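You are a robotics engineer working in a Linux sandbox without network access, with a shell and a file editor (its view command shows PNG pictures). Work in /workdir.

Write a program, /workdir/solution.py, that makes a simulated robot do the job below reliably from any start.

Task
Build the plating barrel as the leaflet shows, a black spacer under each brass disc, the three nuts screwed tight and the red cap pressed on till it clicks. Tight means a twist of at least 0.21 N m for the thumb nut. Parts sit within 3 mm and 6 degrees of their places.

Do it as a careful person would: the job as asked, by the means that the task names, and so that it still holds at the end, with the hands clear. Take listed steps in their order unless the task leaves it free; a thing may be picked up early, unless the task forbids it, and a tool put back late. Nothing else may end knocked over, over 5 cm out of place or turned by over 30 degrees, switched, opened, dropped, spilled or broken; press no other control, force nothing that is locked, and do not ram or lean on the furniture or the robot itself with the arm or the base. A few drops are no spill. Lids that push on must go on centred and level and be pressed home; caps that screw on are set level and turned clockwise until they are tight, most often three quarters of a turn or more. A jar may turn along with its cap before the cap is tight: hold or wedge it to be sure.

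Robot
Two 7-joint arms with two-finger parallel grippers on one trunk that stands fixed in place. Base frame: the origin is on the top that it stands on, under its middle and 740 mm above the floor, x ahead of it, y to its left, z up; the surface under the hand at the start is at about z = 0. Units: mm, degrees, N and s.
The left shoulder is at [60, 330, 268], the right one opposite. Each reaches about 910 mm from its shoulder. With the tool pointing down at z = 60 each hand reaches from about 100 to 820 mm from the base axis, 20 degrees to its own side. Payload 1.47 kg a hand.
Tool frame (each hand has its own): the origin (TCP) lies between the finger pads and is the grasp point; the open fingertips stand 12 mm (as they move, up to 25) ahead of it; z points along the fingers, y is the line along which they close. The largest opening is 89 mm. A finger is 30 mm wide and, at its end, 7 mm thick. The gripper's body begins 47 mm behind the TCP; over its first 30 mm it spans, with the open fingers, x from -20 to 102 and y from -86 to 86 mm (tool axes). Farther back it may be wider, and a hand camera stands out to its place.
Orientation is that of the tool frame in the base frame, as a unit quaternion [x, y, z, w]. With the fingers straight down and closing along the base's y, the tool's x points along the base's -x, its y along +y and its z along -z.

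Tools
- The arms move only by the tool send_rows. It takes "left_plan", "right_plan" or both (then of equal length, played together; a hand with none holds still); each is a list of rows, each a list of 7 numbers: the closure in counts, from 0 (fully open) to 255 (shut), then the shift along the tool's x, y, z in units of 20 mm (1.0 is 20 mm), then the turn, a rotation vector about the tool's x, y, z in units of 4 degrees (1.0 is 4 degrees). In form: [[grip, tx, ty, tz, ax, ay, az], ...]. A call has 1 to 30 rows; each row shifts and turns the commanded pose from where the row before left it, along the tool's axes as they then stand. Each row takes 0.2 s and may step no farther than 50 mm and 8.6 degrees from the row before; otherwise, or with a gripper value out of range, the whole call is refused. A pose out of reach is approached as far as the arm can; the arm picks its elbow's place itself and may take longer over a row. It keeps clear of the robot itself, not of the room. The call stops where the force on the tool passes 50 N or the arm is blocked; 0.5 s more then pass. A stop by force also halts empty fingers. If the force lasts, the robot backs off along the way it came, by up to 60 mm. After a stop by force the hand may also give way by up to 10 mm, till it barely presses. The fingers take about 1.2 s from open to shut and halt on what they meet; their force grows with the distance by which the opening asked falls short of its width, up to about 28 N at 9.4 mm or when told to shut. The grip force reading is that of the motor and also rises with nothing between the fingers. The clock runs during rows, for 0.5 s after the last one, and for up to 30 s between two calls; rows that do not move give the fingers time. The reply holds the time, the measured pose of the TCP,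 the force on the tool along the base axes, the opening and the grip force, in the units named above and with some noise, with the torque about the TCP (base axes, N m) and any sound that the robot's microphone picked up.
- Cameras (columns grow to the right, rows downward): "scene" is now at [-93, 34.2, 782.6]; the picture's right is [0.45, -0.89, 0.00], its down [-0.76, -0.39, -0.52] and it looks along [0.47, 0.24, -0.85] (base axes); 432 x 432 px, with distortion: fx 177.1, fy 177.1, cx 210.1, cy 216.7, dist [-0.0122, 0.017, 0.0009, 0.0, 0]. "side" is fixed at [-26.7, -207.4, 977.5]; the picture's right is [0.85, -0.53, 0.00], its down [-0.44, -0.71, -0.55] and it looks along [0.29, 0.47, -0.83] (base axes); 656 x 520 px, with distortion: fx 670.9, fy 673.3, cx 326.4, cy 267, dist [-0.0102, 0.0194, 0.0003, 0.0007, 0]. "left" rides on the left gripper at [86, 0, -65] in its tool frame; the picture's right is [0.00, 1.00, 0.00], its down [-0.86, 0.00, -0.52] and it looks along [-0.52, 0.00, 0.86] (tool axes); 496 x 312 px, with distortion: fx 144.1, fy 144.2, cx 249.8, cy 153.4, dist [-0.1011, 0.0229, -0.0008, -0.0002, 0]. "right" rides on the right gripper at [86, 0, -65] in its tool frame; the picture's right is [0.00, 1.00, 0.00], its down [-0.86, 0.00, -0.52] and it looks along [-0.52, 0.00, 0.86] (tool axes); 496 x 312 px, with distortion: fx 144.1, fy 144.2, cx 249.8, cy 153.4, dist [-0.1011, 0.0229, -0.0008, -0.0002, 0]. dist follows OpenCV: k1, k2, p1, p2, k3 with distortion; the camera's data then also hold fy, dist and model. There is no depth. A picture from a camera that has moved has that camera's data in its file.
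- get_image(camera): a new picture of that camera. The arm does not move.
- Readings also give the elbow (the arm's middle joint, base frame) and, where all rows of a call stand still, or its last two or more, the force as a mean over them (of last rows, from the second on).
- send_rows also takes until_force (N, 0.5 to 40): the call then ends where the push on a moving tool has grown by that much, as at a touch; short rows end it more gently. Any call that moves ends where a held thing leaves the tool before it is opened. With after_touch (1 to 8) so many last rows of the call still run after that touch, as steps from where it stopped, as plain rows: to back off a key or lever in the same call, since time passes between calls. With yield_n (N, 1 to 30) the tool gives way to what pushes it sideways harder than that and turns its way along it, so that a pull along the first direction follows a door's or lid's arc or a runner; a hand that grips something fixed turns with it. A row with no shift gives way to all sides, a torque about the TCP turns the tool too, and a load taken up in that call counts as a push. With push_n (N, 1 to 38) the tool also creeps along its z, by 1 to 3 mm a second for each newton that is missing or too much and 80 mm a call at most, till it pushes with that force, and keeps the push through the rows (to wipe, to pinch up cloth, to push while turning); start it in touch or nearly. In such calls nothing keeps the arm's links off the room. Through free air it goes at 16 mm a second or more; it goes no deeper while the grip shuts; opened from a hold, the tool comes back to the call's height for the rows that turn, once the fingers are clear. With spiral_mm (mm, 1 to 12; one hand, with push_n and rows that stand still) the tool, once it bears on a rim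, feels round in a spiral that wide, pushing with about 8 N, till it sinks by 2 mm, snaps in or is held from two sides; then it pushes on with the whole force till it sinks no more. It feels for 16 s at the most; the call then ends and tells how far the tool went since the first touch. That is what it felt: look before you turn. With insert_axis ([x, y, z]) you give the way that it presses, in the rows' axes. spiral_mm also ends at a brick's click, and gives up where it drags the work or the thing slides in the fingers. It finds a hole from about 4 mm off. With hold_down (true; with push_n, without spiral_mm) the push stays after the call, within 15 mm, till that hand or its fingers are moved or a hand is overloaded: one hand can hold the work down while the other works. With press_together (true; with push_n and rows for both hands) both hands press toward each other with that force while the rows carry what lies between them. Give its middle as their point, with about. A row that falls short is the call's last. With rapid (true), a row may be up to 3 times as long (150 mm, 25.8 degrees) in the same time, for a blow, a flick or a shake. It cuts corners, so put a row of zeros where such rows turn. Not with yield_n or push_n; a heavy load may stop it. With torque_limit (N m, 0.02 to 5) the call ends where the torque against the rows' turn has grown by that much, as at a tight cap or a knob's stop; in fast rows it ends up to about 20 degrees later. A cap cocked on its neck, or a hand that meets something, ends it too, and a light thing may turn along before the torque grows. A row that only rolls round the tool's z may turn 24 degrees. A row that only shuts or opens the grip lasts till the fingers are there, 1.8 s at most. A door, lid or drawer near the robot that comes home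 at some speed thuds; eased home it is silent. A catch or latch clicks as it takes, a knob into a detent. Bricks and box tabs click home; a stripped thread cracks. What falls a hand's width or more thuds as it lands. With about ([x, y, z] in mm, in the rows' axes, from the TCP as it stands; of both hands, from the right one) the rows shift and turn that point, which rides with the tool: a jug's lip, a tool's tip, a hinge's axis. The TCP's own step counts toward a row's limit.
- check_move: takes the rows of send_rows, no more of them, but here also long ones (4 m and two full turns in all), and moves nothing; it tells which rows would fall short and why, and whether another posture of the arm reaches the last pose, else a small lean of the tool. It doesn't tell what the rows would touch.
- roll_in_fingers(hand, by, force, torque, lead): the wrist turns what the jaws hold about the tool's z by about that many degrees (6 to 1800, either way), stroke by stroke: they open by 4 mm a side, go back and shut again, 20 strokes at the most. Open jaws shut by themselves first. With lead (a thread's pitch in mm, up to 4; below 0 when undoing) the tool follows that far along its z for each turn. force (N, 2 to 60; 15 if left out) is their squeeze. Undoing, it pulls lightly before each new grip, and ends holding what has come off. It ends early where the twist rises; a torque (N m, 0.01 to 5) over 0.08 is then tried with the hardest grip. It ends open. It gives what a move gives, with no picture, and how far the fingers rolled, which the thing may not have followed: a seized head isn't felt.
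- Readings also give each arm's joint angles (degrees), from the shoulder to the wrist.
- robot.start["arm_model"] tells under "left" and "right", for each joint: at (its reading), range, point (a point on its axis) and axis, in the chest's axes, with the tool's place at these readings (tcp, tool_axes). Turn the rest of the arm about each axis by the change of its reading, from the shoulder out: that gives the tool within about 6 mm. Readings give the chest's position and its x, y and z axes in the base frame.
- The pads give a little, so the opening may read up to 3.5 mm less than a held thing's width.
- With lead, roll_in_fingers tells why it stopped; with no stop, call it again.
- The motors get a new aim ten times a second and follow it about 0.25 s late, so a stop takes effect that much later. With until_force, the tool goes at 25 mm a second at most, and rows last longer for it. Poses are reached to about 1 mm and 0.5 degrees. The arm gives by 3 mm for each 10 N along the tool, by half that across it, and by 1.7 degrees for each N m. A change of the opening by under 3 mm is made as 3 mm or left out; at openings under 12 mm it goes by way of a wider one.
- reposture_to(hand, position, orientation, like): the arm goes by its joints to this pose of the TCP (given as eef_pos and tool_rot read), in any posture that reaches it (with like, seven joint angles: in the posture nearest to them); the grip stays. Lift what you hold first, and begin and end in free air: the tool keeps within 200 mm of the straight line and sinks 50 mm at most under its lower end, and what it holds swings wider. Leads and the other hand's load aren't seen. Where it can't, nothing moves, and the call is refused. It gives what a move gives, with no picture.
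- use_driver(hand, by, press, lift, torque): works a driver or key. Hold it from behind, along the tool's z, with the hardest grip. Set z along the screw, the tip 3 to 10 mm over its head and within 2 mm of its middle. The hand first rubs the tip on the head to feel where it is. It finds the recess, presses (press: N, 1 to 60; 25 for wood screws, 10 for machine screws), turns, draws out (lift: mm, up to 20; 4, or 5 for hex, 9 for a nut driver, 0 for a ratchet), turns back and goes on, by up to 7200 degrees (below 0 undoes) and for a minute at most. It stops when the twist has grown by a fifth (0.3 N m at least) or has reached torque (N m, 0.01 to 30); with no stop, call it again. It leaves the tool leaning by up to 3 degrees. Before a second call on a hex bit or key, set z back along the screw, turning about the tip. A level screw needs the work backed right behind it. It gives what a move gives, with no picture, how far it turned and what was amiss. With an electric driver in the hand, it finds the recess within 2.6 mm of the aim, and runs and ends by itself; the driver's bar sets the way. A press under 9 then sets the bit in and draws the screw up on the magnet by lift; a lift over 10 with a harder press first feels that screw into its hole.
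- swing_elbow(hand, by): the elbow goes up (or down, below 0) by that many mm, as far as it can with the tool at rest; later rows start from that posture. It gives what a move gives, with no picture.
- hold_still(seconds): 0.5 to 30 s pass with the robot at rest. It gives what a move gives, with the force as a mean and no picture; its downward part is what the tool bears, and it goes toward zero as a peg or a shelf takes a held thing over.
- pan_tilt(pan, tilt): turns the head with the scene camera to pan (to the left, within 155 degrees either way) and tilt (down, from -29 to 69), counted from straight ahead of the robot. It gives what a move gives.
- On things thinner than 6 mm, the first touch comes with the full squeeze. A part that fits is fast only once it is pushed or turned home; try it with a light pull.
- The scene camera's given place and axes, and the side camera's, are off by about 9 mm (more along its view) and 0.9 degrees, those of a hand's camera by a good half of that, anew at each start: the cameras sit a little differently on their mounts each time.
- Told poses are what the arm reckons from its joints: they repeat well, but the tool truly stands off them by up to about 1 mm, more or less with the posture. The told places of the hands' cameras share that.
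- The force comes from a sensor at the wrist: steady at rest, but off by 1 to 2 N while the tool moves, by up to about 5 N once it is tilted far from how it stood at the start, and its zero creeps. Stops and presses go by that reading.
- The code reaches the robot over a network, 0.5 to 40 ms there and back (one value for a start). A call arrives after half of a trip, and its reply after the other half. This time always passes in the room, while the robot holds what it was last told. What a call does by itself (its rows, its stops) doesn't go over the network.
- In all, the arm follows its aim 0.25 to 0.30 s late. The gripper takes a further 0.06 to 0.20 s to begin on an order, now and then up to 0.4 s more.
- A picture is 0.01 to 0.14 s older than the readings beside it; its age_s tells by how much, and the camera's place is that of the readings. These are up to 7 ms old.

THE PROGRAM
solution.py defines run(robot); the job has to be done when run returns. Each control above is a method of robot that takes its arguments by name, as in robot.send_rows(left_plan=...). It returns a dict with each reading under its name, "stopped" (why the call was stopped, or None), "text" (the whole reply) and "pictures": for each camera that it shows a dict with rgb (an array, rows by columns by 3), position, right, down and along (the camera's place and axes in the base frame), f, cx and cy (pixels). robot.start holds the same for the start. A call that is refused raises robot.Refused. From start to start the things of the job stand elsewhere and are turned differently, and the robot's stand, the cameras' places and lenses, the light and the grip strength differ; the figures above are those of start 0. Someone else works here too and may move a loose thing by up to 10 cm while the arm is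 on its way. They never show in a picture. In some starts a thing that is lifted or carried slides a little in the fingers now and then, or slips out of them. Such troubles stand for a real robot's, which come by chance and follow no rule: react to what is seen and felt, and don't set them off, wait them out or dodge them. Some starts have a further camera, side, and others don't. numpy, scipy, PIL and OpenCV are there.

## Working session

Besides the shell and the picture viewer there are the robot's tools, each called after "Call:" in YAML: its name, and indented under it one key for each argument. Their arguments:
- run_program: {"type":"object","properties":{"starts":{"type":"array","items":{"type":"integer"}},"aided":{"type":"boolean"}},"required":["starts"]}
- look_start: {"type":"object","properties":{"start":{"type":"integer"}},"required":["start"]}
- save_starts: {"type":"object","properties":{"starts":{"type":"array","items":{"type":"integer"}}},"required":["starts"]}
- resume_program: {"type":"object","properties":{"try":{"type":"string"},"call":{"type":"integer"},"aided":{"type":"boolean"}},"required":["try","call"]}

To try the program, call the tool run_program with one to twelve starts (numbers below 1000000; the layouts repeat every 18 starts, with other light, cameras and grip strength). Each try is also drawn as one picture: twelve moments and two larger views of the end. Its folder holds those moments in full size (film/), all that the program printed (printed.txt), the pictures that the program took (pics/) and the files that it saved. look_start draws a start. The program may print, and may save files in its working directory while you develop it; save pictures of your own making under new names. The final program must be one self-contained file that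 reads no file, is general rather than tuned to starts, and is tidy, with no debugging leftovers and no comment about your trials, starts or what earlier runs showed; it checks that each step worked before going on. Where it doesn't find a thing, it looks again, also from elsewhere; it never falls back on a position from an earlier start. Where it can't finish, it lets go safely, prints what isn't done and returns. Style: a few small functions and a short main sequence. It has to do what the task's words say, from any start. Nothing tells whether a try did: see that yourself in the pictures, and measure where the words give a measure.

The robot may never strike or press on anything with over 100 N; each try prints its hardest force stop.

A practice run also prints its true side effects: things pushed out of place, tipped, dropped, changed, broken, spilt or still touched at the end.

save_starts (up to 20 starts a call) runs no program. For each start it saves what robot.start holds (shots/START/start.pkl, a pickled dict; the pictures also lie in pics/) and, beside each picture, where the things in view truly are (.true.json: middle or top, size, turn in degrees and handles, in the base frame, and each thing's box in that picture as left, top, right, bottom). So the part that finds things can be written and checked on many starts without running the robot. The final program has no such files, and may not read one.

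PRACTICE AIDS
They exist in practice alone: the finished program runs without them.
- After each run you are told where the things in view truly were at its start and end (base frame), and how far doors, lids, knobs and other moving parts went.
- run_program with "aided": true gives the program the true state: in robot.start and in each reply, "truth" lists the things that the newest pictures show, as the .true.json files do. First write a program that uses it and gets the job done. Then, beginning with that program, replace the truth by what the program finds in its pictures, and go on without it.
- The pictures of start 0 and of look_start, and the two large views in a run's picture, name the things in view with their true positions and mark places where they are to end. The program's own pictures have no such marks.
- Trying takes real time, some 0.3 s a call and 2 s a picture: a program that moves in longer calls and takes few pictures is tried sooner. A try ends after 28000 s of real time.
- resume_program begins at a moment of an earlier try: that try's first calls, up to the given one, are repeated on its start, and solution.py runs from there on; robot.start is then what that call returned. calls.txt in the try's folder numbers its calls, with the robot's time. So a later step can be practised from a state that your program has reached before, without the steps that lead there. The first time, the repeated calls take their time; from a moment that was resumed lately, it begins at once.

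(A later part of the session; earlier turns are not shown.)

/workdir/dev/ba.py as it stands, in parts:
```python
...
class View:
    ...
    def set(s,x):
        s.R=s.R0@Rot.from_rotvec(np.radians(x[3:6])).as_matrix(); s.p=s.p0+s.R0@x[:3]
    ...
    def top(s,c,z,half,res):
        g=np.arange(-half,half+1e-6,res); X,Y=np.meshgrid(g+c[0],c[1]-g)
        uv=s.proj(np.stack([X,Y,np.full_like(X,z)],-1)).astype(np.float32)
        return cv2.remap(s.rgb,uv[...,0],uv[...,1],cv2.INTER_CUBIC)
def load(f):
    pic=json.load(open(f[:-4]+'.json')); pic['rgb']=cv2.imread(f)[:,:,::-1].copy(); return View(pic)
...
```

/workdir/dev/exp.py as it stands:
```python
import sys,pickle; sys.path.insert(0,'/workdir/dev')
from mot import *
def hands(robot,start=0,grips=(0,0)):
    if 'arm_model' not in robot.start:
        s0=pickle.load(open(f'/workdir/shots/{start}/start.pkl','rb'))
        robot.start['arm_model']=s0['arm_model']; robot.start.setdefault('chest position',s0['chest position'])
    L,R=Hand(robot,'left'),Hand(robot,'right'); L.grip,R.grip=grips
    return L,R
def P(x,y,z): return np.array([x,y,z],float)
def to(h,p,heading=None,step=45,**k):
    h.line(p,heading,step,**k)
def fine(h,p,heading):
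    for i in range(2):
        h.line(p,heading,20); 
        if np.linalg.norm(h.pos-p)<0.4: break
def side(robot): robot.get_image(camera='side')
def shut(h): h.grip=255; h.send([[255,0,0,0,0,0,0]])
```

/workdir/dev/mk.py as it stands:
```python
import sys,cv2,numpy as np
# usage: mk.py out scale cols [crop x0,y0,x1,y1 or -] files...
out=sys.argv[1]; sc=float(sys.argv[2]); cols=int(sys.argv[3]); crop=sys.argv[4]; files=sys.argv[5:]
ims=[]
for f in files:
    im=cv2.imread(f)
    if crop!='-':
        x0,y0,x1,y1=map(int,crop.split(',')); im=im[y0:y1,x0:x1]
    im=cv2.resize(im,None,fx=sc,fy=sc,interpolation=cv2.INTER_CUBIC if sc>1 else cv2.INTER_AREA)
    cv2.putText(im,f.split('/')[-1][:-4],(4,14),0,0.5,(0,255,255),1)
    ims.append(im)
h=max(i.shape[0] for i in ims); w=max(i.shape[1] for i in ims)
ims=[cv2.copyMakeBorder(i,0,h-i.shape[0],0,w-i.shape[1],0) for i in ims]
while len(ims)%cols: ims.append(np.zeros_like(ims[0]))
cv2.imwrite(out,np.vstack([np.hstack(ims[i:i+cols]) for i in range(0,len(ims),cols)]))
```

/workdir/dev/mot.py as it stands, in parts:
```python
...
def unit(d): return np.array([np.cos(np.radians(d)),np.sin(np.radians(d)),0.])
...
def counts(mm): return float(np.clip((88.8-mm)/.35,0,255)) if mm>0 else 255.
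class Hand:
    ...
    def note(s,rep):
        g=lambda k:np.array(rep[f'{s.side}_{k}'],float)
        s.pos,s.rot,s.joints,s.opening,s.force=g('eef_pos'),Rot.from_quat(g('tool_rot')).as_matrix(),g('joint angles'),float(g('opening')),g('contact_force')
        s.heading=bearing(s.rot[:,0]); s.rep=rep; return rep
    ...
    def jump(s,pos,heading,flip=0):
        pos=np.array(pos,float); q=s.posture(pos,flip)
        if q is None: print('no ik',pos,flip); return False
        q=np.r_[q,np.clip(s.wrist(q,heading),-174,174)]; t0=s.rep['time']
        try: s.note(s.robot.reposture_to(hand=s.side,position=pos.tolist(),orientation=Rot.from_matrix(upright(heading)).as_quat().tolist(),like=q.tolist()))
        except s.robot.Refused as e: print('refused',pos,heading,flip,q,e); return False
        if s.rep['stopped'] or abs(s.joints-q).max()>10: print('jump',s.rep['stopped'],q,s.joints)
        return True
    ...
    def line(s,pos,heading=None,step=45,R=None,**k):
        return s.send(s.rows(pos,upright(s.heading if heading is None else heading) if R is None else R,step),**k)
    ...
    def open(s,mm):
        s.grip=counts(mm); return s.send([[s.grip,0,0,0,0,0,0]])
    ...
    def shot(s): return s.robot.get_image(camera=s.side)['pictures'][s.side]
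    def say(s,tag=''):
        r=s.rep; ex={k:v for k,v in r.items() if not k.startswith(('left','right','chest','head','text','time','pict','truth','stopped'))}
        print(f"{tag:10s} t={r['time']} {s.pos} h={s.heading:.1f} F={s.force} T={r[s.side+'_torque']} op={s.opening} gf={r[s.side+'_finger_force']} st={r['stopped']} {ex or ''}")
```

View /workdir/view/a.png

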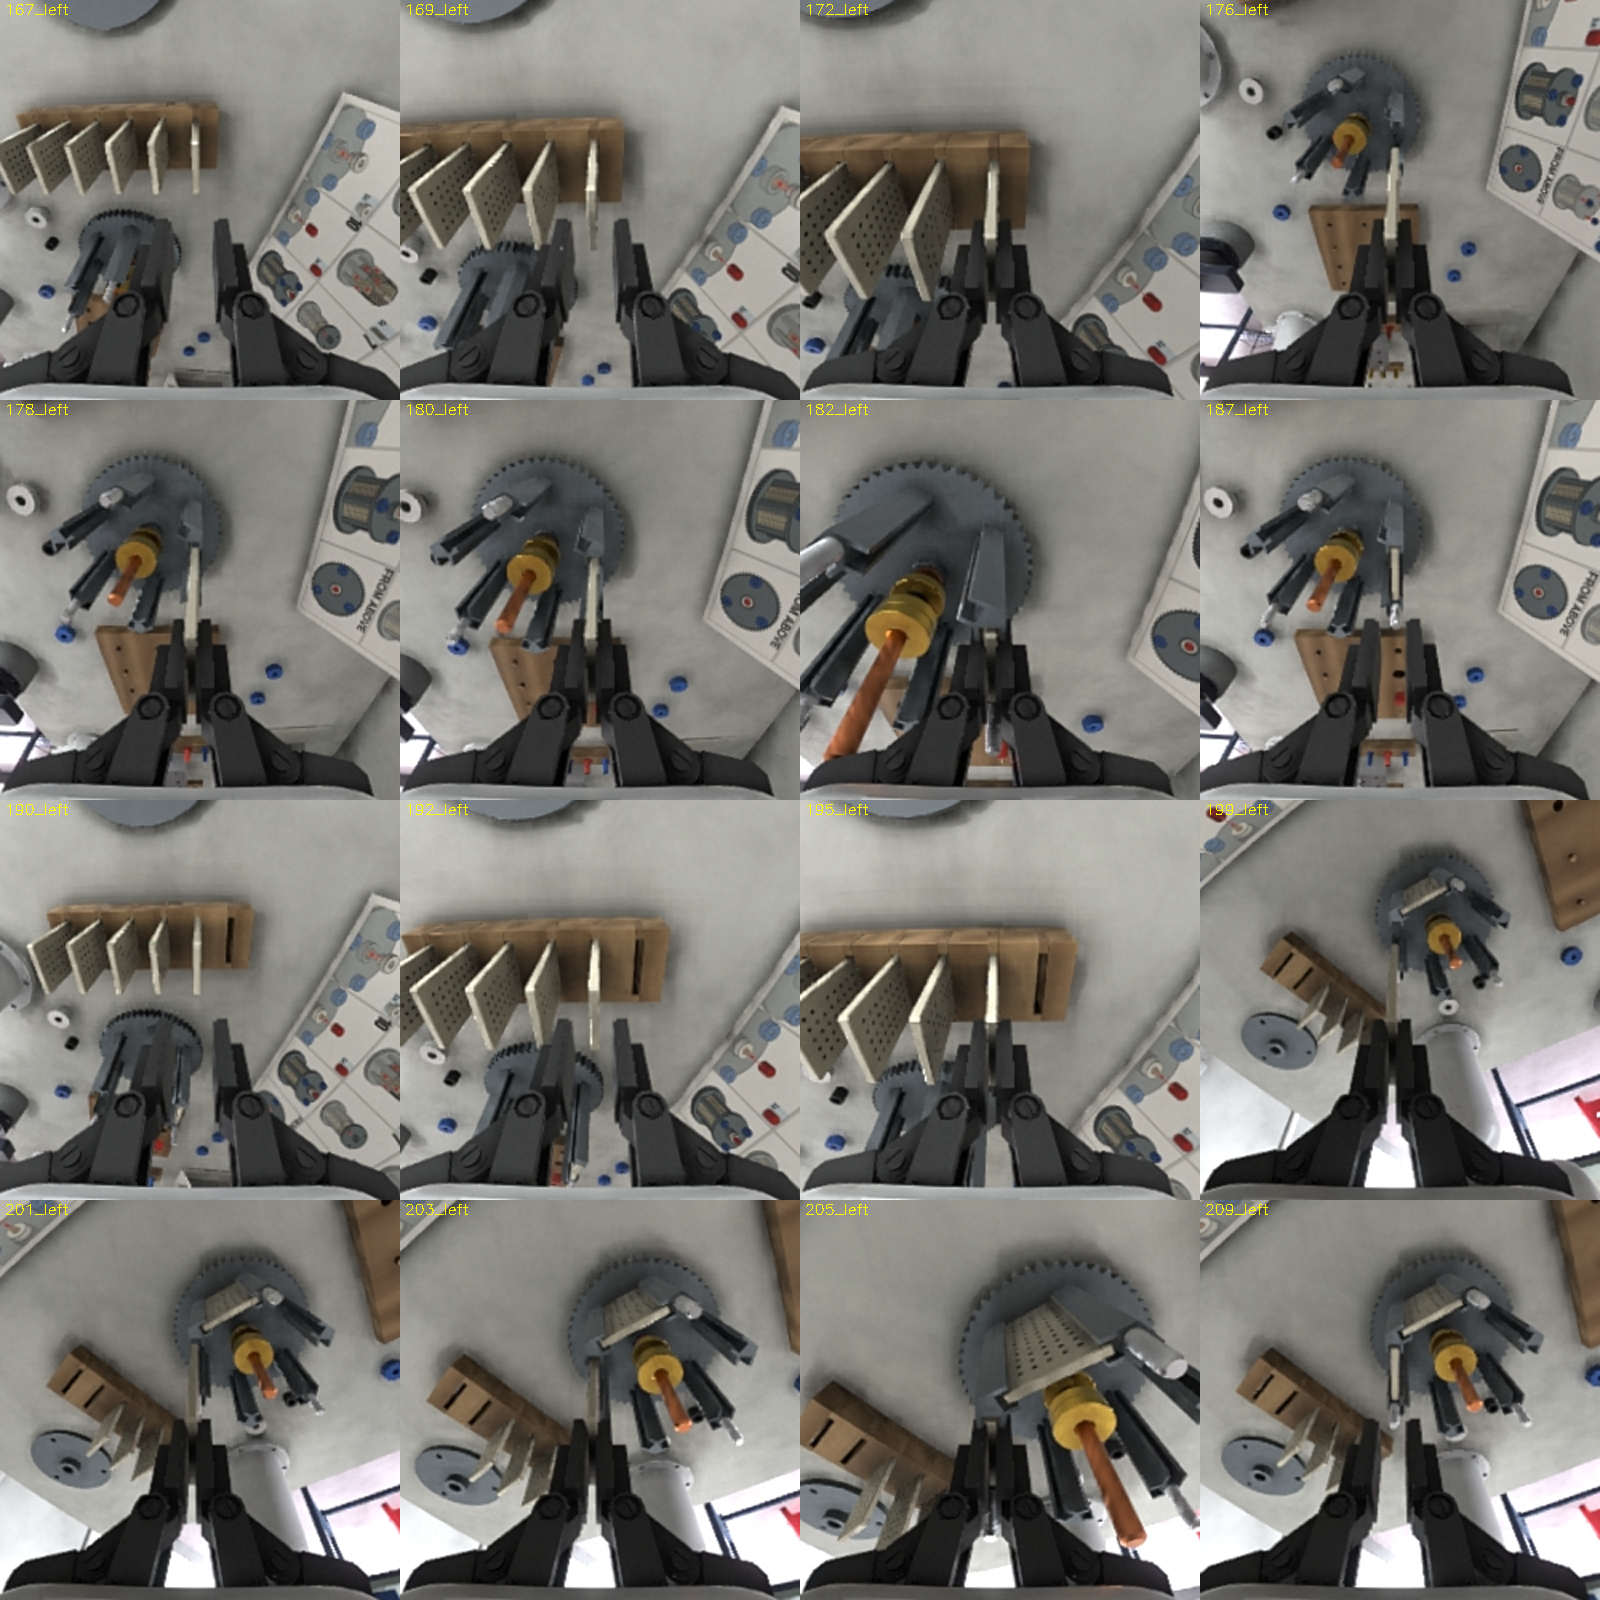

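```bash
cd /workdir; cut -c1-170 runs/007_start13/printed.txt; python - <<'E'
import pickle,numpy as np
for i in range(18):
    s=pickle.load(open(f'shots/{i}/start.pkl','rb'))
    print(i,s['chest position'],s['left_eef_pos'],s['right_eef_pos'],list(s['pictures']), s['head pan, tilt'])
E
```

```text
0 90 14 [-45.4 -60.    0.5 164.9   0.3  74.9  89.8] ['180B', '134J', '133B', '128B', '124B', '124B']
0 90 50 [-45.4 -60.    0.5 164.9   0.3  74.9  89.8] ['180B', '147B', '143B', '136B', '140B', '134B']
0 77 14 [-45.1 -59.8   0.2 164.9   0.1  74.9  77. ] ['180B', '134J', '131B', '128B', '124B', '124B']
0 103 14 [-44.7 -59.9  -0.2 164.9  -0.2  74.9 103.3] ['180B', '134J', '132B', '128B', '124B', '120B']
0 45 14 [-44.  -59.8  -0.7 164.8  -0.7  75.   45.9] ['180B', '134J', '120J', '116B', '116B', '108B']
0 20 14 [-44.6 -59.8   0.  164.8  -0.3  74.9  20.4] ['180B', '137J', '128B', '124B', '124B', '92B']
0 135 14 [-45.1 -59.9   0.1 164.9   0.   74.9 135. ] ['187B', '146J', '129J', '124B', '124B', '104B']
jump None [ -45.   -59.8   -0.   164.8    0.    75.  -174. ] [ -32.4  -60.7  -10.6  164.6   -9.5   75.8 -170.4]
0 180 14 [ -32.4  -60.7  -10.6  164.6   -9.5   75.8 -170.4] ['182B', '179B', '178B', '180B', '180B', '148B']
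0 -135 14 [ -42.8  -59.9   -1.6  164.9   -1.7   75.  -133.3] ['176B', '133J', '119B', '124B', '124B', '111B']
0 -90 14 [-45.1 -59.8   0.3 164.9   0.1  75.  -89.7] ['176B', '134J', '132B', '128B', '124B', '124B']
0 -90 50 [-45.1 -59.8   0.3 164.7   0.1  75.1 -89.8] ['176B', '146B', '142B', '136B', '140B', '132B']
0 -77 14 [-46.3 -59.8   1.2 164.7   1.   75.1 -78. ] ['176B', '134J', '132B', '128B', '120B', '119B']
0 -103 14 [ -45.   -59.8    0.2  164.8    0.    75.1 -102.9] ['180B', '134J', '131B', '128B', '124B', '124B']
0 -45 14 [-46.8 -59.7   1.5 164.8   1.4  75.1 -46.4] ['176B', '133J', '118J', '119B', '116B', '103B']
1 90 14 [ -8.1 -24.8 -26.4 143.3 167.3 -59.8 -70.9] ['139B', '132B', '132B', '128B', '132B', '132B']
1 90 50 [ -8.  -24.8 -26.4 143.3 167.3 -59.8 -70.8] ['153B', '146B', '142B', '132B', '144B', '140B']
1 77 14 [ -9.4 -24.5 -25.5 143.3 167.8 -59.6 -84.6] ['137B', '131B', '131B', '127B', '131B', '132B']
1 103 14 [ -8.4 -24.6 -26.2 143.3 167.4 -59.7 -58.2] ['139B', '132B', '132B', '128B', '131B', '130B']
1 45 14 [  -6.2  -25.3  -27.7  143.3  166.5  -60.  -114.6] ['118B', '114B', '112B', '120B', '120B', '104B']
1 20 14 [  -6.8  -25.2  -27.3  143.4  166.7  -59.9 -140.3] ['131B', '120B', '127B', '135B', '132B', '96B']
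1 135 14 [ -9.5 -24.4 -25.7 143.2 167.9 -59.7 -26.8] ['130B', '120B', '118B', '120B', '120B', '112B']
1 180 14 [-10.2 -24.2 -25.3 143.1 168.2 -59.6  17.5] ['180B', '172B', '168B', '176B', '184B', '148B']
1 -135 14 [-11.1 -24.1 -24.8 143.1 168.6 -59.5  62. ] ['134B', '119B', '119B', '124B', '124B', '112B']
1 -90 14 [-12.7 -23.7 -23.7 143.  169.2 -59.4 106.2] ['139B', '132B', '132B', '128B', '132B', '132B']
1 -90 50 [-12.7 -23.7 -23.7 143.  169.2 -59.4 106.2] ['153B', '146B', '142B', '132B', '144B', '142B']
1 -77 14 [-11.9 -23.9 -24.2 143.1 169.  -59.4 119.4] ['139B', '132B', '132B', '128B', '128B', '130B']
1 -103 14 [-10.8 -24.2 -24.9 143.1 168.5 -59.6  94. ] ['136B', '131B', '130B', '124B', '131B', '132B']
1 -45 14 [-12.4 -23.8 -23.9 143.1 169.1 -59.4 150.9] ['123B', '115B', '114B', '120B', '120B', '104B']
-1 90 14 [ -75.7  -23.3   22.1  143.  -169.7  -59.2 -105.8] ['178B', '132B', '132B', '127B', '120B', '119B']
-1 90 50 [ -75.7  -23.4   22.3  142.9 -169.6  -59.4 -105.3] ['177B', '147B', '143B', '139B', '136B', '128B']
-1 77 14 [ -75.7  -23.4   22.3  142.9 -169.7  -59.4 -118.4] ['176B', '131B', '131B', '127B', '119B', '115B']
-1 103 14 [ -79.6  -24.3   24.9  143.2 -168.2  -59.5  -94.7] ['179B', '132B', '132B', '128B', '123B', '124B']
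-1 45 14 [ -81.2  -24.4   26.2  143.1 -167.7  -59.8 -153.3] ['176B', '119B', '116B', '123B', '120B', '98B']
-1 20 14 [ -75.6  -23.3   22.4  143.  -169.8  -59.3 -175.3] ['219J', '126B', '126B', '128B', '127B', '89B']
-1 135 14 [ -77.1  -23.9   23.3  143.2 -169.2  -59.3  -61.1] ['179B', '120B', '123B', '128B', '124B', '115B']
-1 180 14 [ -77.7  -24.    24.   143.2 -169.   -59.3  -16.2] ['219J', '176B', '175B', '171B', '175B', '132B']
-1 -135 14 [ -78.2  -24.    24.3  143.1 -168.9  -59.5   28.7] ['219J', '119B', '119B', '156B', '152B', '116B']
-1 -90 14 [ -79.9  -24.3   25.6  143.1 -168.2  -59.6   72.6] ['176B', '132B', '132B', '131B', '124B', '118B']
-1 -90 50 [ -79.9  -24.3   25.6  143.1 -168.2  -59.6   72.5] ['176B', '146B', '142B', '136B', '136B', '128B']
-1 -77 14 [ -79.7  -24.    25.5  143.  -168.4  -59.6   85.7] ['180B', '136B', '134B', '131B', '124B', '124B']
-1 -103 14 [ -78.6  -24.    24.7  143.  -168.8  -59.6   60.2] ['176B', '131B', '131B', '131B', '124B', '120B']
-1 -45 14 [ -80.   -24.2   25.6  143.  -168.2  -59.7  117.6] ['176B', '115B', '116B', '116B', '116B', '116B']
0 [-0.1, 0.0, 268.1] [376.1, 518.4, 295.4] [461.6, 30.9, 312.8] ['scene', 'right', 'left', 'side'] [27.1, 58.4]
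1 [0.1, 0.1, 268.1] [68.5, 730.4, 302.2] [389.9, 40.9, 350.9] ['scene', 'right', 'left', 'side'] [35.5, 56.5]
2 [-0.1, 0.0, 268.0] [402.9, 350.9, 312.3] [462.9, -2.4, 361.1] ['scene', 'right', 'left', 'side'] [19.3, 60.2]
3 [0.0, 0.0, 267.8] [374.8, 114.3, 352.5] [373.7, -272.8, 348.8] ['scene', 'right', 'left', 'side'] [12.8, 64.4]
4 [0.1, -0.1, 268.1] [434.0, 160.7, 270.9] [340.0, -193.4, 338.9] ['scene', 'right', 'left', 'side'] [11.2, 66.0]
5 [0.1, -0.1, 268.0] [395.0, 241.2, 300.9] [384.4, -71.8, 303.1] ['scene', 'right', 'left', 'side'] [19.6, 63.3]
6 [0.1, 0.1, 267.9] [443.7, 131.9, 277.7] [558.6, -347.1, 256.7] ['scene', 'right', 'left', 'side'] [17.4, 62.3]
7 [-0.1, 0.1, 267.9] [377.4, 105.3, 347.4] [389.7, -249.9, 282.7] ['scene', 'right', 'left', 'side'] [6.1, 64.5]
8 [0.0, -0.0, 268.2] [395.3, 240.8, 330.3] [378.4, -99.5, 315.8] ['scene', 'right', 'left', 'side'] [13.2, 59.7]
9 [0.1, -0.2, 268.0] [395.7, 400.4, 356.6] [390.4, 33.2, 314.2] ['scene', 'right', 'left', 'side'] [28.2, 61.8]
10 [0.0, -0.1, 268.1] [351.2, 300.9, 331.4] [462.8, -5.5, 346.6] ['scene', 'right', 'left', 'side'] [19.1, 61.6]
11 [-0.1, -0.0, 268.1] [365.8, 140.6, 307.8] [406.5, -221.0, 291.7] ['scene', 'right', 'left', 'side'] [6.4, 61.3]
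12 [0.0, 0.0, 268.1] [416.1, 447.8, 332.0] [386.6, 59.8, 316.7] ['scene', 'right', 'left', 'side'] [22.5, 66.2]
13 [-0.2, 0.1, 267.9] [462.9, -4.5, 346.9] [389.8, -508.5, 300.1] ['scene', 'right', 'left', 'side'] [-15.3, 63.0]
14 [0.1, 0.1, 267.9] [461.5, -39.5, 233.9] [438.7, -467.1, 280.0] ['scene', 'right', 'left', 'side'] [-13.6, 63.5]
15 [-0.1, 0.0, 267.9] [369.3, 522.4, 363.0] [462.0, 22.0, 307.9] ['scene', 'right', 'left', 'side'] [29.4, 62.4]
16 [-0.0, -0.0, 267.9] [422.1, 190.4, 280.9] [428.4, -175.0, 282.7] ['scene', 'right', 'left', 'side'] [14.2, 62.5]
17 [0.1, -0.0, 268.1] [425.1, 480.0, 275.5] [388.2, 50.2, 358.6] ['scene', 'right', 'left', 'side'] [37.4, 62.7]
```

```bash
cd /workdir; python - <<'E'
import pickle,numpy as np
s=pickle.load(open(f'shots/0/start.pkl','rb'))
print(s['arm_model'])
print(s['text'])
E
cat > solution.py <<'E'
import sys; sys.path.insert(0,'/workdir/dev')
from exp import *
def run(robot):
    L,R=hands(robot,0,(counts(13),0))
    W=P(300,238,0)
    def panel(p,a,depth,h,off=(0,0),dh=0):
        L.jump([*p,200],103); L.open(16); L.line(P(*p,135),103)
        L.line(P(*p,98+25-depth),103,step=10,until_force=8); L.say('at'); shut(L); L.say('shut')
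        L.line(P(*p,260),103); q=W+(52+off[0])*unit(a)+off[1]*unit(a+90); h+=dh; L.jump(q+[0,0,260],h)
        L.line(q+[0,0,90+25-depth+112],h); L.shot()
        L.line(q+[0,0,180],h,step=5,until_force=6); L.say('enter'); 
        L.line(q+[0,0,100],h,step=5,until_force=6); L.say('down'); L.shot()
        L.open(13); L.say('open'); L.line(q+[0,0,200],h); L.shot()
    panel((296,438),119,16,29,(1.5,0))
    panel((263,431),179,16,89,(0,1.5))
    panel((230,423),239,18,-31,(-1.5,0))
    panel((197,415),299,14,29,(0,0),2)
    L.jump([280,500,250],90); L.open(60)
    for h in (0,60,120,180):
        L.jump(P(237,614,130)-86*unit(h),h) if h>60 else None
        L.shot()
        L.jump([237,614,130],h); L.shot()
    L.jump([237,614,130],101); L.line(P(237,614,70),101); L.shot()
E
```

```text
{'left': {'at': [-35.64, -21.54, 4.07, 127.11, 1.56, 74.43, 147.71], 'range': [[-175.0, 175.0], [-116.0, 118.0], [-175.0, 175.0], [-3.0, 181.0], [-175.0, 175.0], [-95.0, 178.0], [-175.0, 175.0]], 'point': [[60.0, 330.0, 0.0], [60.0, 330.0, 0.0], [-27.4, 267.3, 272.6], [14.3, 292.7, 291.8], [312.0, 478.2, 274.2], [312.0, 478.2, 274.2], [376.2, 518.7, 177.2]], 'axis': [[0.0, 0.0, -1.0], [-0.5827, 0.8127, 0.0], [0.2984, 0.214, -0.9302], [-0.5276, 0.8491, 0.0261], [-0.8143, -0.5143, 0.2692], [-0.534, 0.8455, -0.0002], [0.0005, 0.0006, 1.0]], 'slides': [False, False, False, False, False, False, False], 'tcp': [376.1, 518.6, 27.4], 'tool_axes': [[-1.0, 0.0002, 0.0005], [0.0002, 1.0, -0.0006], [-0.0005, -0.0006, -1.0]]}, 'right': {'at': [36.28, 12.33, 6.54, 87.8, -1.38, 80.03, -137.01], 'range': [[-175.0, 175.0], [-116.0, 118.0], [-175.0, 175.0], [-3.0, 181.0], [-175.0, 175.0], [-95.0, 178.0], [-175.0, 175.0]], 'point': [[60.0, -330.0, 0.0], [60.0, -330.0, 0.0], [110.4, -293.0, 286.3], [148.0, -258.0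, 275.1], [406.1, -20.5, 291.7], [406.1, -20.5, 291.7], [461.6, 31.2, 194.6]], 'axis': [[0.0, 0.0, 1.0], [-0.5918, 0.8061, 0.0], [0.1721, 0.1263, 0.977], [-0.6776, 0.735, 0.0243], [0.7211, 0.6706, -0.1744], [-0.6809, 0.7323, 0.0006], [-0.0013, -0.0004, -1.0]], 'slides': [False, False, False, False, False, False, False], 'tcp': [461.4, 31.1, 44.8], 'tool_axes': [[-1.0, 0.0013, 0.0013], [0.0013, 1.0, -0.0004], [-0.0013, -0.0004, -1.0]]}}
time: 0.0
left_eef_pos: [376.1, 518.4, 295.4]
left_tool_rot: [0.0, 1.0, 0.0, 0.0]
left_contact_force: [0.0, 0.0, 0.0]
left_torque: [0.0, 0.0, 0.0]
left_opening: 88.8
left_finger_force: 0.2
left_joint angles: [-35.6, -21.5, 4.1, 127.1, 1.6, 74.4, 147.7]
left_elbow: [13.9, 292.9, 559.9]
right_eef_pos: [461.6, 30.9, 312.8]
right_tool_rot: [0.001, 1.0, 0.0, -0.001]
right_contact_force: [0.0, 0.0, 0.0]
right_torque: [0.0, 0.0, 0.0]
right_opening: 88.8
right_finger_force: 0.2
right_joint angles: [36.3, 12.3, 6.5, 87.8, -1.4, 80.0, -137.0]
right_elbow: [147.9, -257.8, 542.8]
chest position: [-0.1, 0.0, 268.1]
chest axes: [[1.0, -0.0002, 0.0], [0.0002, 1.0, 0.0], [0.0, 0.0, 1.0]]
head pan, tilt: [27.1, 58.4]
```

Call:
resume_program:
  try: "010_start0"
  call: 179

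```text
start 0: the program ran to its end; ended at 290 s after 79 calls; force stops 0; side effects: none; picture: runs/011_start0/film.png
truly, at the start (base frame, mm): barrel gear wheel middle [300.0, 238.0, 65.0], turned -91.0 degrees; punched panel middle [197.0, 415.0, 53.0], turned -77.0 degrees; punched panel middle [230.0, 423.0, 53.0], turned -77.0 degrees; punched panel middle [263.0, 431.0, 53.0], turned -77.0 degrees; punched panel middle [296.0, 438.0, 53.0], turned -77.0 degrees; punched panel middle [329.0, 446.0, 53.0], turned -77.0 degrees; punched panel middle [363.0, 454.0, 53.0], turned -77.0 degrees; contact rod middle [350.0, 55.0, 74.0], turned -90.0 degrees; spacer middle [432.0, 322.0, 8.0], turned -93.0 degrees; contact disc middle [429.0, 268.0, 4.0], turned -123.0 degrees; spacer middle [447.0, 171.0, 8.0], turned 116.0 degrees; contact disc middle [288.0, -1.0, 22.0], turned -90.0 degrees; spacer middle [170.0, 223.0, 8.0], turned -7.0 degrees; contact disc middle [288.0, -57.0, 22.0], turned -90.0 degrees; end plate middle [237.0, 614.0, 12.0], turned 161.0 degrees; bearing bush middle [161.0, 284.0, 11.0], turned -16.0 degrees
truly, at the end (base frame, mm): barrel gear wheel middle [300.0, 238.0, 65.0], turned -90.0 degrees; punched panel middle [325.0, 193.0, 61.0], turned -150.0 degrees; punched panel middle [274.0, 193.0, 61.0], turned 149.0 degrees; punched panel middle [84.0, 212.0, 3.0], turned 107.0 degrees; punched panel middle [274.0, 284.0, 61.0], turned -150.0 degrees; punched panel middle [326.0, 284.0, 61.0], turned 150.0 degrees; punched panel middle [352.0, 238.0, 69.0], turned -90.0 degrees; contact rod middle [289.0, 243.0, 84.0], turned -79.0 degrees; contact disc middle [294.0, 241.0, 52.0], turned -129.0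 degrees; spacer middle [292.0, 242.0, 64.0], turned 121.0 degrees; contact disc middle [290.0, 243.0, 76.0], turned -37.0 degrees; spacer middle [170.0, 223.0, 8.0], turned -7.0 degrees; contact disc middle [333.0, 234.0, 20.0], turned 179.0 degrees; end plate middle [237.0, 614.0, 12.0], turned 161.0 degrees; bearing bush middle [161.0, 284.0, 11.0], turned -16.0 degrees; thumb nut middle [464.0, -102.0, 8.0], turned -37.0 degrees
03, 0.0, 0.01] op=12.8 gf=0.0 st=None 
at         t=222.4 [263.  431.9 107.5] h=103.4 F=[ 0.  -0.3  0.1] T=[0.04, 0.0, 0.01] op=16.0 gf=0.0 st=None 
shut       t=223.8 [262.9 431.9 107.5] h=103.4 F=[-0.3 -0.4  0.2] T=[0.04, 0.02, 0.0] op=4.8 gf=26.2 st=None 
enter      t=228.9 [249.6 238.  205.4] h=89.0 F=[-0.1  0.4  0.8] T=[0.07, -0.02, 0.0] op=4.8 gf=26.3 st=stopped in row 3 (left hand): the force on the tool changed by as much as was asked; the commanded pose now lies on the row's line, as far along as the tool got 
down       t=229.9 [249.3 238.  205.4] h=89.0 F=[-0.3  0.7  0.8] T=[0.07, 0.01, -0.01] op=4.8 gf=26.6 st=stopped in row 2 (left hand): the force on the tool changed by as much as was asked; the commanded pose now lies on the row's line, as far along as the tool got 
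open       t=231.4 [249.3 238.  205.3] h=89.0 F=[-0.1 -0.2  0.1] T=[0.03, -0.03, 0.0] op=12.8 gf=0.0 st=None {'heard': 'thud'}
at         t=237.8 [229.8 423.2 105.1] h=102.9 F=[-0.1 -0.2  0.3] T=[0.02, -0.03, 0.01] op=16.0 gf=0.1 st=None 
shut       t=239.2 [229.8 423.2 105. ] h=103.4 F=[-0.1 -0.3  0.3] T=[0.04, -0.03, 0.0] op=4.8 gf=26.6 st=None 
enter      t=245.4 [273.4 194.4 180.4] h=-31.0 F=[ 0.1 -0.8 -0.1] T=[0.02, 0.03, 0.0] op=4.8 gf=26.2 st=None 
down       t=249.2 [273.7 193.8 113.1] h=-31.0 F=[-0.5 -0.1  1. ] T=[0.03, 0.01, 0.01] op=4.8 gf=25.8 st=stopped in row 16 (left hand): the force on the tool changed by as much as was asked; the commanded pose now lies on the row's line, as far along as the tool got 
open       t=250.1 [273.2 194.6 112.9] h=-31.0 F=[-0.1 -0.1  0.2] T=[0.02, -0.03, 0.01] op=12.8 gf=0.0 st=None 
at         t=257.0 [196.7 414.8 109.3] h=103.0 F=[-0.1 -0.3  0.4] T=[0.04, -0.02, 0.01] op=16.0 gf=0.1 st=None 
shut       t=258.3 [196.7 414.7 109.2] h=103.0 F=[-0.1 -0.2  0.3] T=[0.03, -0.02, 0.0] op=4.8 gf=26.4 st=None 
enter      t=263.7 [324.8 193.  201.4] h=30.9 F=[ 0.2  0.  -1.7] T=[0.02, -0.02, -0.13] op=5.2 gf=25.8 st=stopped in row 5 (left hand): the force on the tool changed by as much as was asked; the commanded pose now lies on the row's line, as far along as the tool got 
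down       t=268.2 [324.7 193.  117.2] h=31.0 F=[0.7 0.1 1.4] T=[0.01, -0.02, -0.17] op=5.2 gf=26.6 st=stopped in row 20 (left hand): the force on the tool changed by as much as was asked; the commanded pose now lies on the row's line, as far along as the tool got 
open       t=269.4 [324.6 193.1 117.1] h=31.4 F=[-0.1 -0.3  0.3] T=[0.04, -0.03, 0.02] op=12.8 gf=0.1 st=None
```

```bash
cd /workdir; head -8 runs/011_start0/printed.txt | cut -c1-250; cat runs/011_start0/calls.txt | sed -n 178,215p | tr '\n' ';'; python dev/mk.py view/a.png 1.6 4 125,40,375,290 $(ls runs/011_start0/pics/*_left.png | head -12)
```

```text
at         t=204.7 [295.8 437.4 106.2] h=103.1 F=[ 0.1 -0.3  0.2] T=[0.04, 0.0, 0.01] op=16.0 gf=0.0 st=None 
shut       t=205.8 [295.8 437.4 106.1] h=103.1 F=[ 0.  -0.3  0.1] T=[0.04, 0.0, 0.01] op=4.8 gf=26.5 st=None 
enter      t=211.5 [273.4 284.8 179.9] h=29.2 F=[ 0.1 -0.4 -0.3] T=[0.03, -0.02, 0.01] op=4.8 gf=26.2 st=None 
down       t=215.1 [273.7 284.5 114.1] h=29.2 F=[ 0.  -0.3  1.1] T=[0.02, -0.05, 0.01] op=4.8 gf=26.0 st=stopped in row 15 (left hand): the force on the tool changed by as much as was asked; the commanded pose now lies on the row's line, as far along
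open       t=216.1 [273.6 284.5 114. ] h=29.2 F=[ 0.  -0.2  0.2] T=[0.03, 0.0, 0.01] op=12.8 gf=0.0 st=None 
at         t=222.4 [263.  431.9 107.5] h=103.4 F=[ 0.  -0.3  0.1] T=[0.04, 0.0, 0.01] op=16.0 gf=0.0 st=None 
shut       t=223.8 [262.9 431.9 107.5] h=103.4 F=[-0.3 -0.4  0.2] T=[0.04, 0.02, 0.0] op=4.8 gf=26.2 st=None 
enter      t=228.9 [249.6 238.  205.4] h=89.0 F=[-0.1  0.4  0.8] T=[0.07, -0.02, 0.0] op=4.8 gf=26.3 st=stopped in row 3 (left hand): the force on the tool changed by as much as was asked; the commanded pose now lies on the row's line, as far along a
178 197.2 s send_rows;179 198.1 s send_rows;180 200.8 s reposture_to;181 202.1 s send_rows;182 203.0 s send_rows;183 204.7 s send_rows;184 205.8 s send_rows;185 207.2 s send_rows;186 208.6 s reposture_to;187 209.6 s send_rows;188 209.6 s get_image;189 211.5 s send_rows;190 215.1 s send_rows;191 215.2 s get_image;192 216.1 s send_rows;193 217.0 s send_rows;194 217.1 s get_image;195 218.6 s reposture_to;196 219.8 s send_rows;197 220.8 s send_rows;198 222.4 s send_rows;199 223.8 s send_rows;200 225.1 s send_rows;201 226.8 s reposture_to;202 227.8 s send_rows;203 227.8 s get_image;204 228.9 s send_rows;205 229.9 s send_rows;206 229.9 s get_image;207 231.4 s send_rows;208 232.1 s send_rows;209 232.1 s get_image;210 233.9 s reposture_to;211 235.2 s send_rows;212 236.1 s send_rows;213 237.8 s send_rows;214 239.2 s send_rows;215 240.5 s send_rows;
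```

View /workdir/view/a.png

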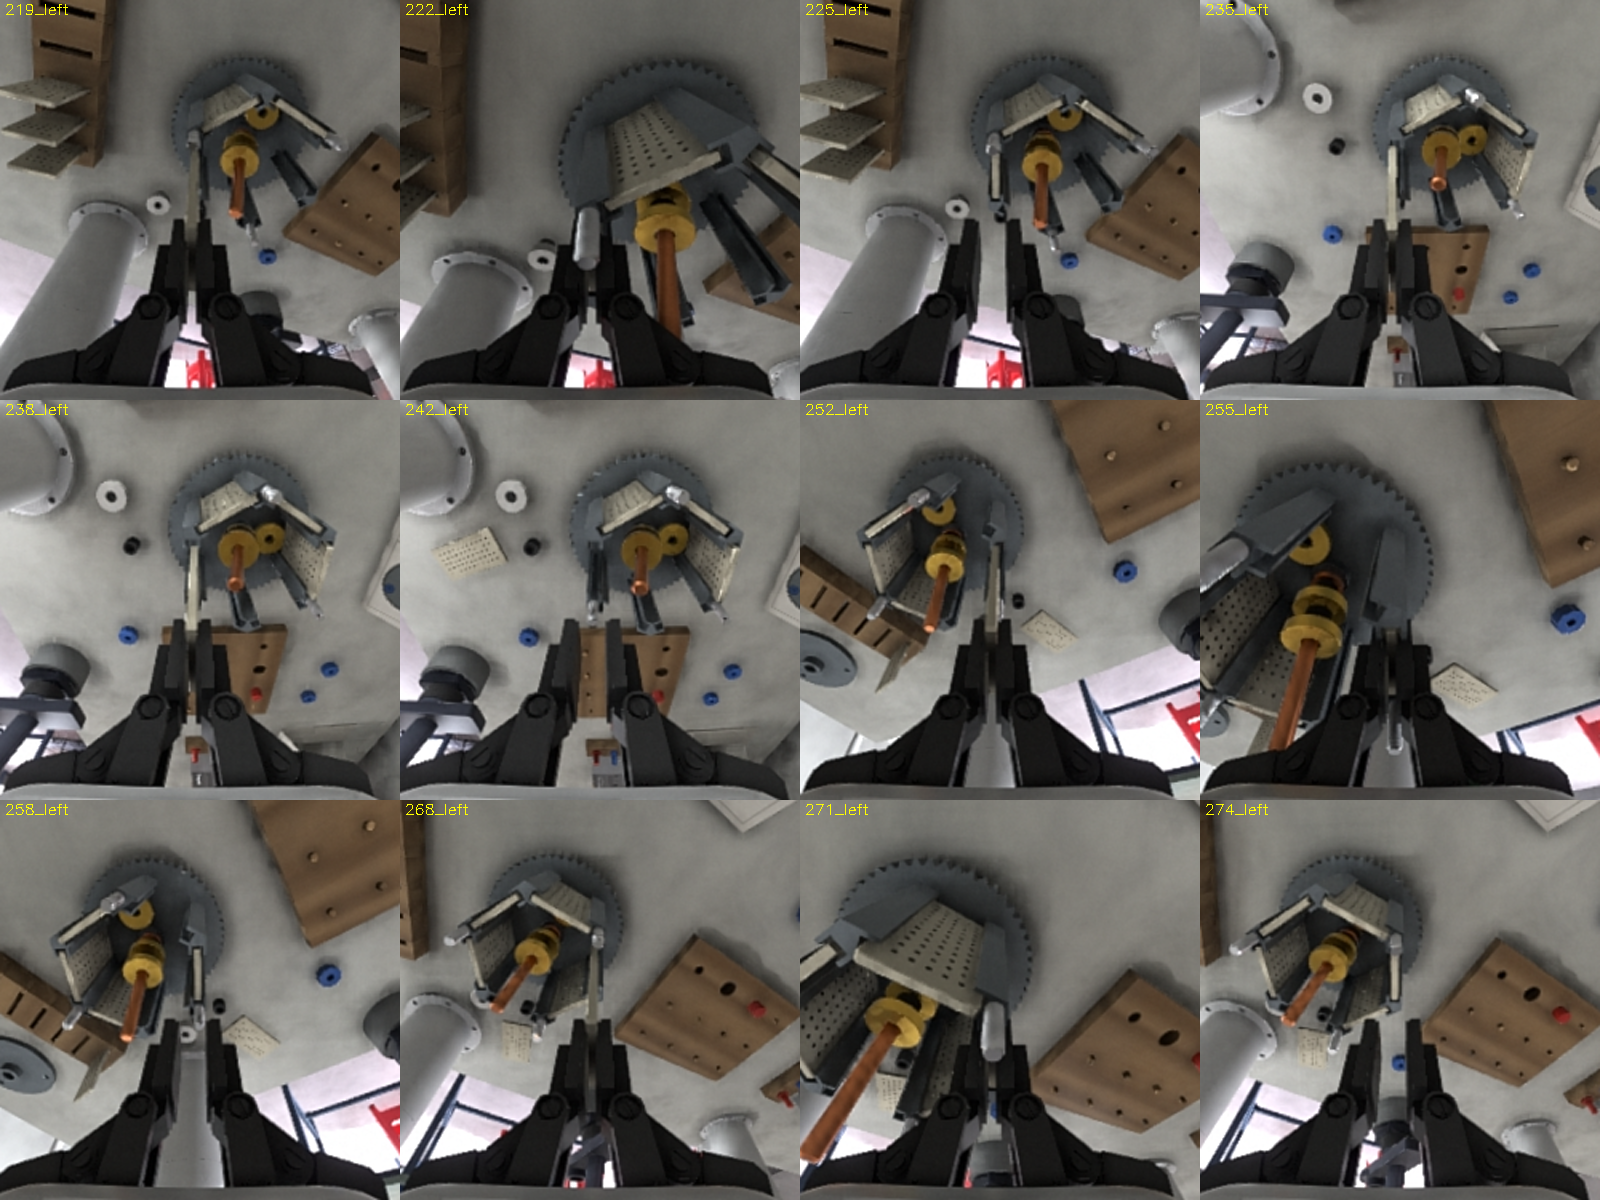

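```bash
cd /workdir; ls runs/011_start0/pics/*_left.png | tail -9; python - <<'E'
import sys; sys.path.insert(0,'dev')
from geo import *
x=np.load('dev/x0left.npy')
fs=sorted(glob.glob('runs/011_start0/pics/*_left.png'))[-9:]
ims=[]
for f in fs:
    v=load(f); v.set(x); print(f,v.p.round(1))
    ims.append(v.top((237,614),8,90,0.4))
cv2.imwrite('view/a.png',np.vstack([np.hstack(ims[i:i+3]) for i in (0,3,6)])[:,:,::-1])
E
```

```text
runs/011_start0/pics/278_left.png
runs/011_start0/pics/280_left.png
runs/011_start0/pics/281_left.png
runs/011_start0/pics/283_left.png
runs/011_start0/pics/285_left.png
runs/011_start0/pics/287_left.png
runs/011_start0/pics/289_left.png
runs/011_start0/pics/291_left.png
runs/011_start0/pics/295_left.png
runs/011_start0/pics/278_left.png [285.  589.  315.4]
runs/011_start0/pics/280_left.png [325.6 610.1 195.4]
runs/011_start0/pics/281_left.png [325.6 610.1 195.3]
runs/011_start0/pics/283_left.png [285.3 689.1 194.8]
runs/011_start0/pics/285_left.png [240.  618.9 195.2]
runs/011_start0/pics/287_left.png [196.7 694.  195.2]
runs/011_start0/pics/289_left.png [235.  618.7 195.3]
runs/011_start0/pics/291_left.png [148.9 618.8 195.2]
runs/011_start0/pics/295_left.png [224.8 703.2 135.8]
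```

View /workdir/view/a.png

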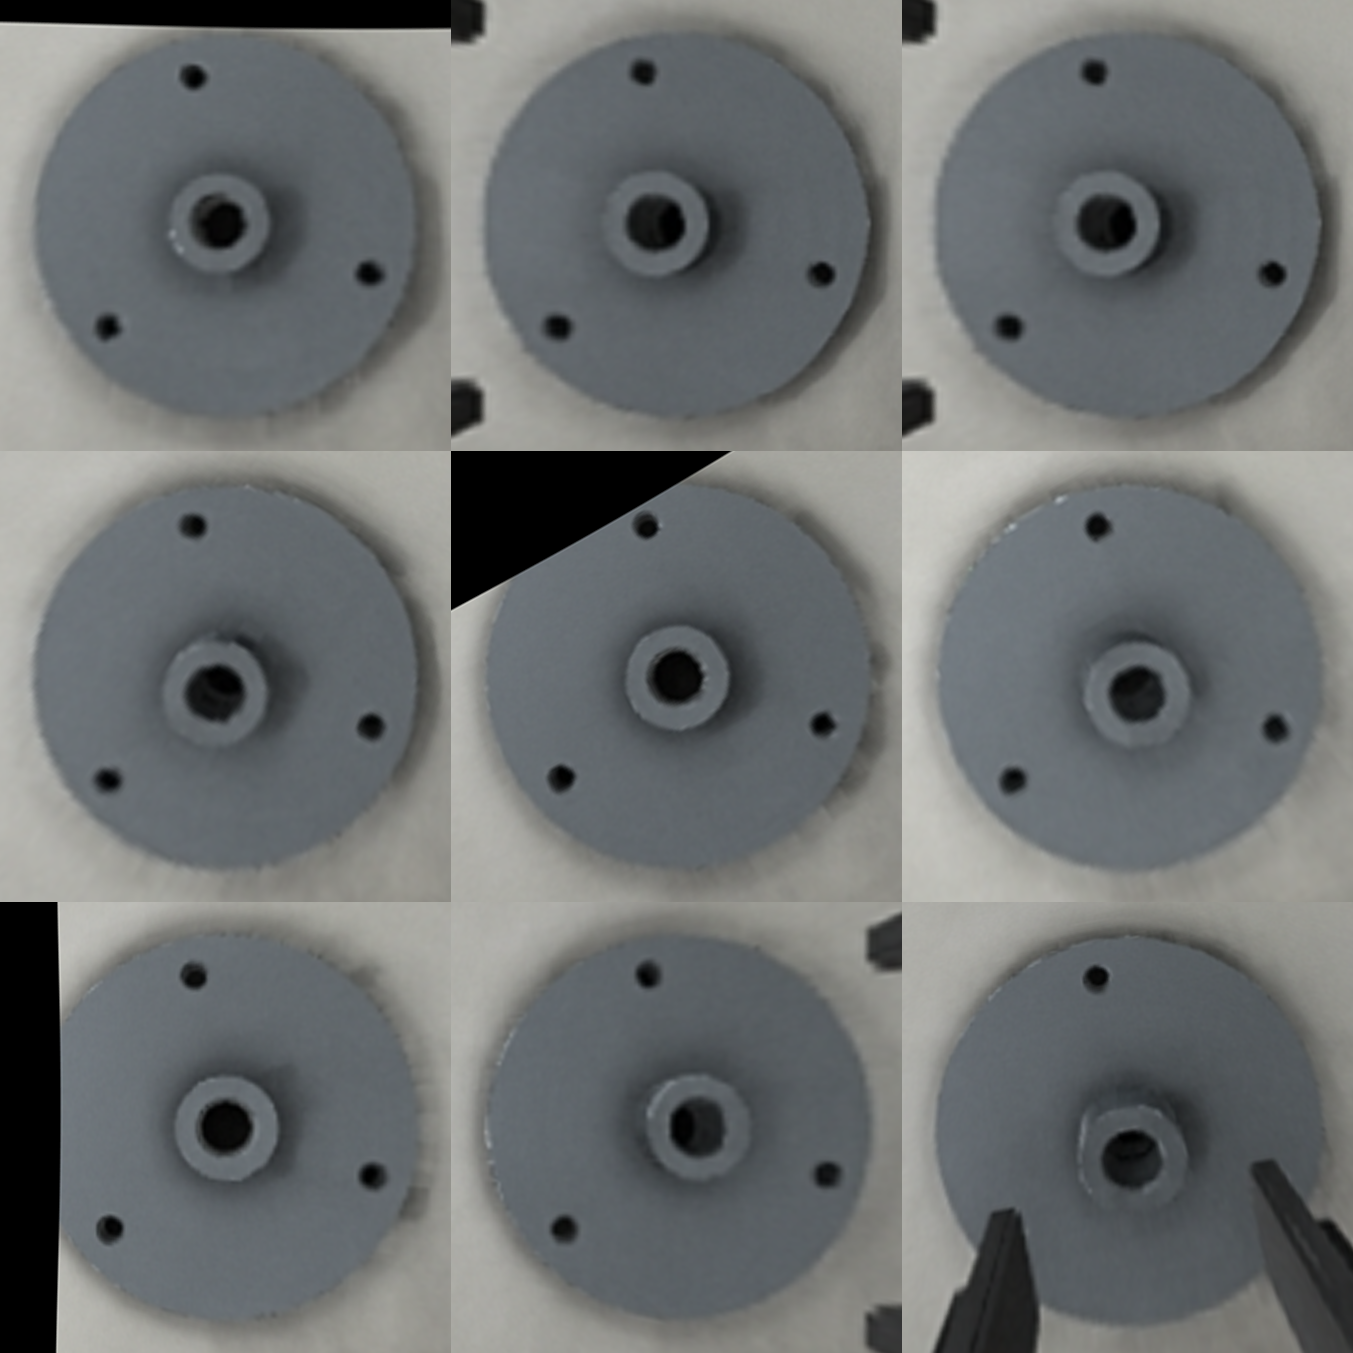

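```bash
cd /workdir; cat >> dev/exp.py <<'E'
def extra(rep): print('   ', ' | '.join(l for l in rep['text'].split('\n') if not l.startswith(('left_','right_','chest','head','time')))[:700])
E
cat > solution.py <<'E'
import sys; sys.path.insert(0,'/workdir/dev')
from exp import *
def run(robot):
    L,R=hands(robot,0,(counts(40),0))
    W=P(300,238,0); E=P(237.3,613.7,0)
    L.jump([280,430,260],90); L.open(56); L.jump(E+[0,0,130],101); L.line(E+[0,0,60],101)
    L.line(E+[0,0,34],101,step=10,until_force=8); L.say('at'); shut(L); L.say('shut'); L.shot()
    L.line(E+[0,0,230],101); L.say('up'); L.shot(); L.jump([300,430,230],95); L.jump(W+[0,0,230],89); L.shot()
    L.line(W+[0,0,190],89); L.shot(); L.line(W+[0,0,172],89,step=5,until_force=6); L.say('near'); L.shot()
    L.line(W+[0,0,130],89,step=3,until_force=6); L.say('down'); L.shot(); side(robot)
    L.open(50); L.line(W+[0,0,200],89); L.shot()
    N=P(140,77,0); S=W+61.5*unit(89)
    L.jump(N+[0,0,200],0); L.line(N+[0,0,80],0); L.shot()
    L.line(N+[0,0,28],0,step=10,until_force=8); L.say('at'); shut(L); L.say('shut'); L.shot()
    L.line(N+[0,0,220],0); L.jump(S+[0,0,220],0); L.shot(); L.line(S+[0,0,168],0); L.shot()
    L.line(S+[0,0,130],0,step=3,until_force=5); L.say('down'); L.shot(); side(robot)
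    for i in range(3):
        rep=L.note(robot.roll_in_fingers(hand='left',by=720,lead=1.25,torque=0.3)); L.say('roll'); extra(rep); L.shot()
E
```

```text
(no output)
```

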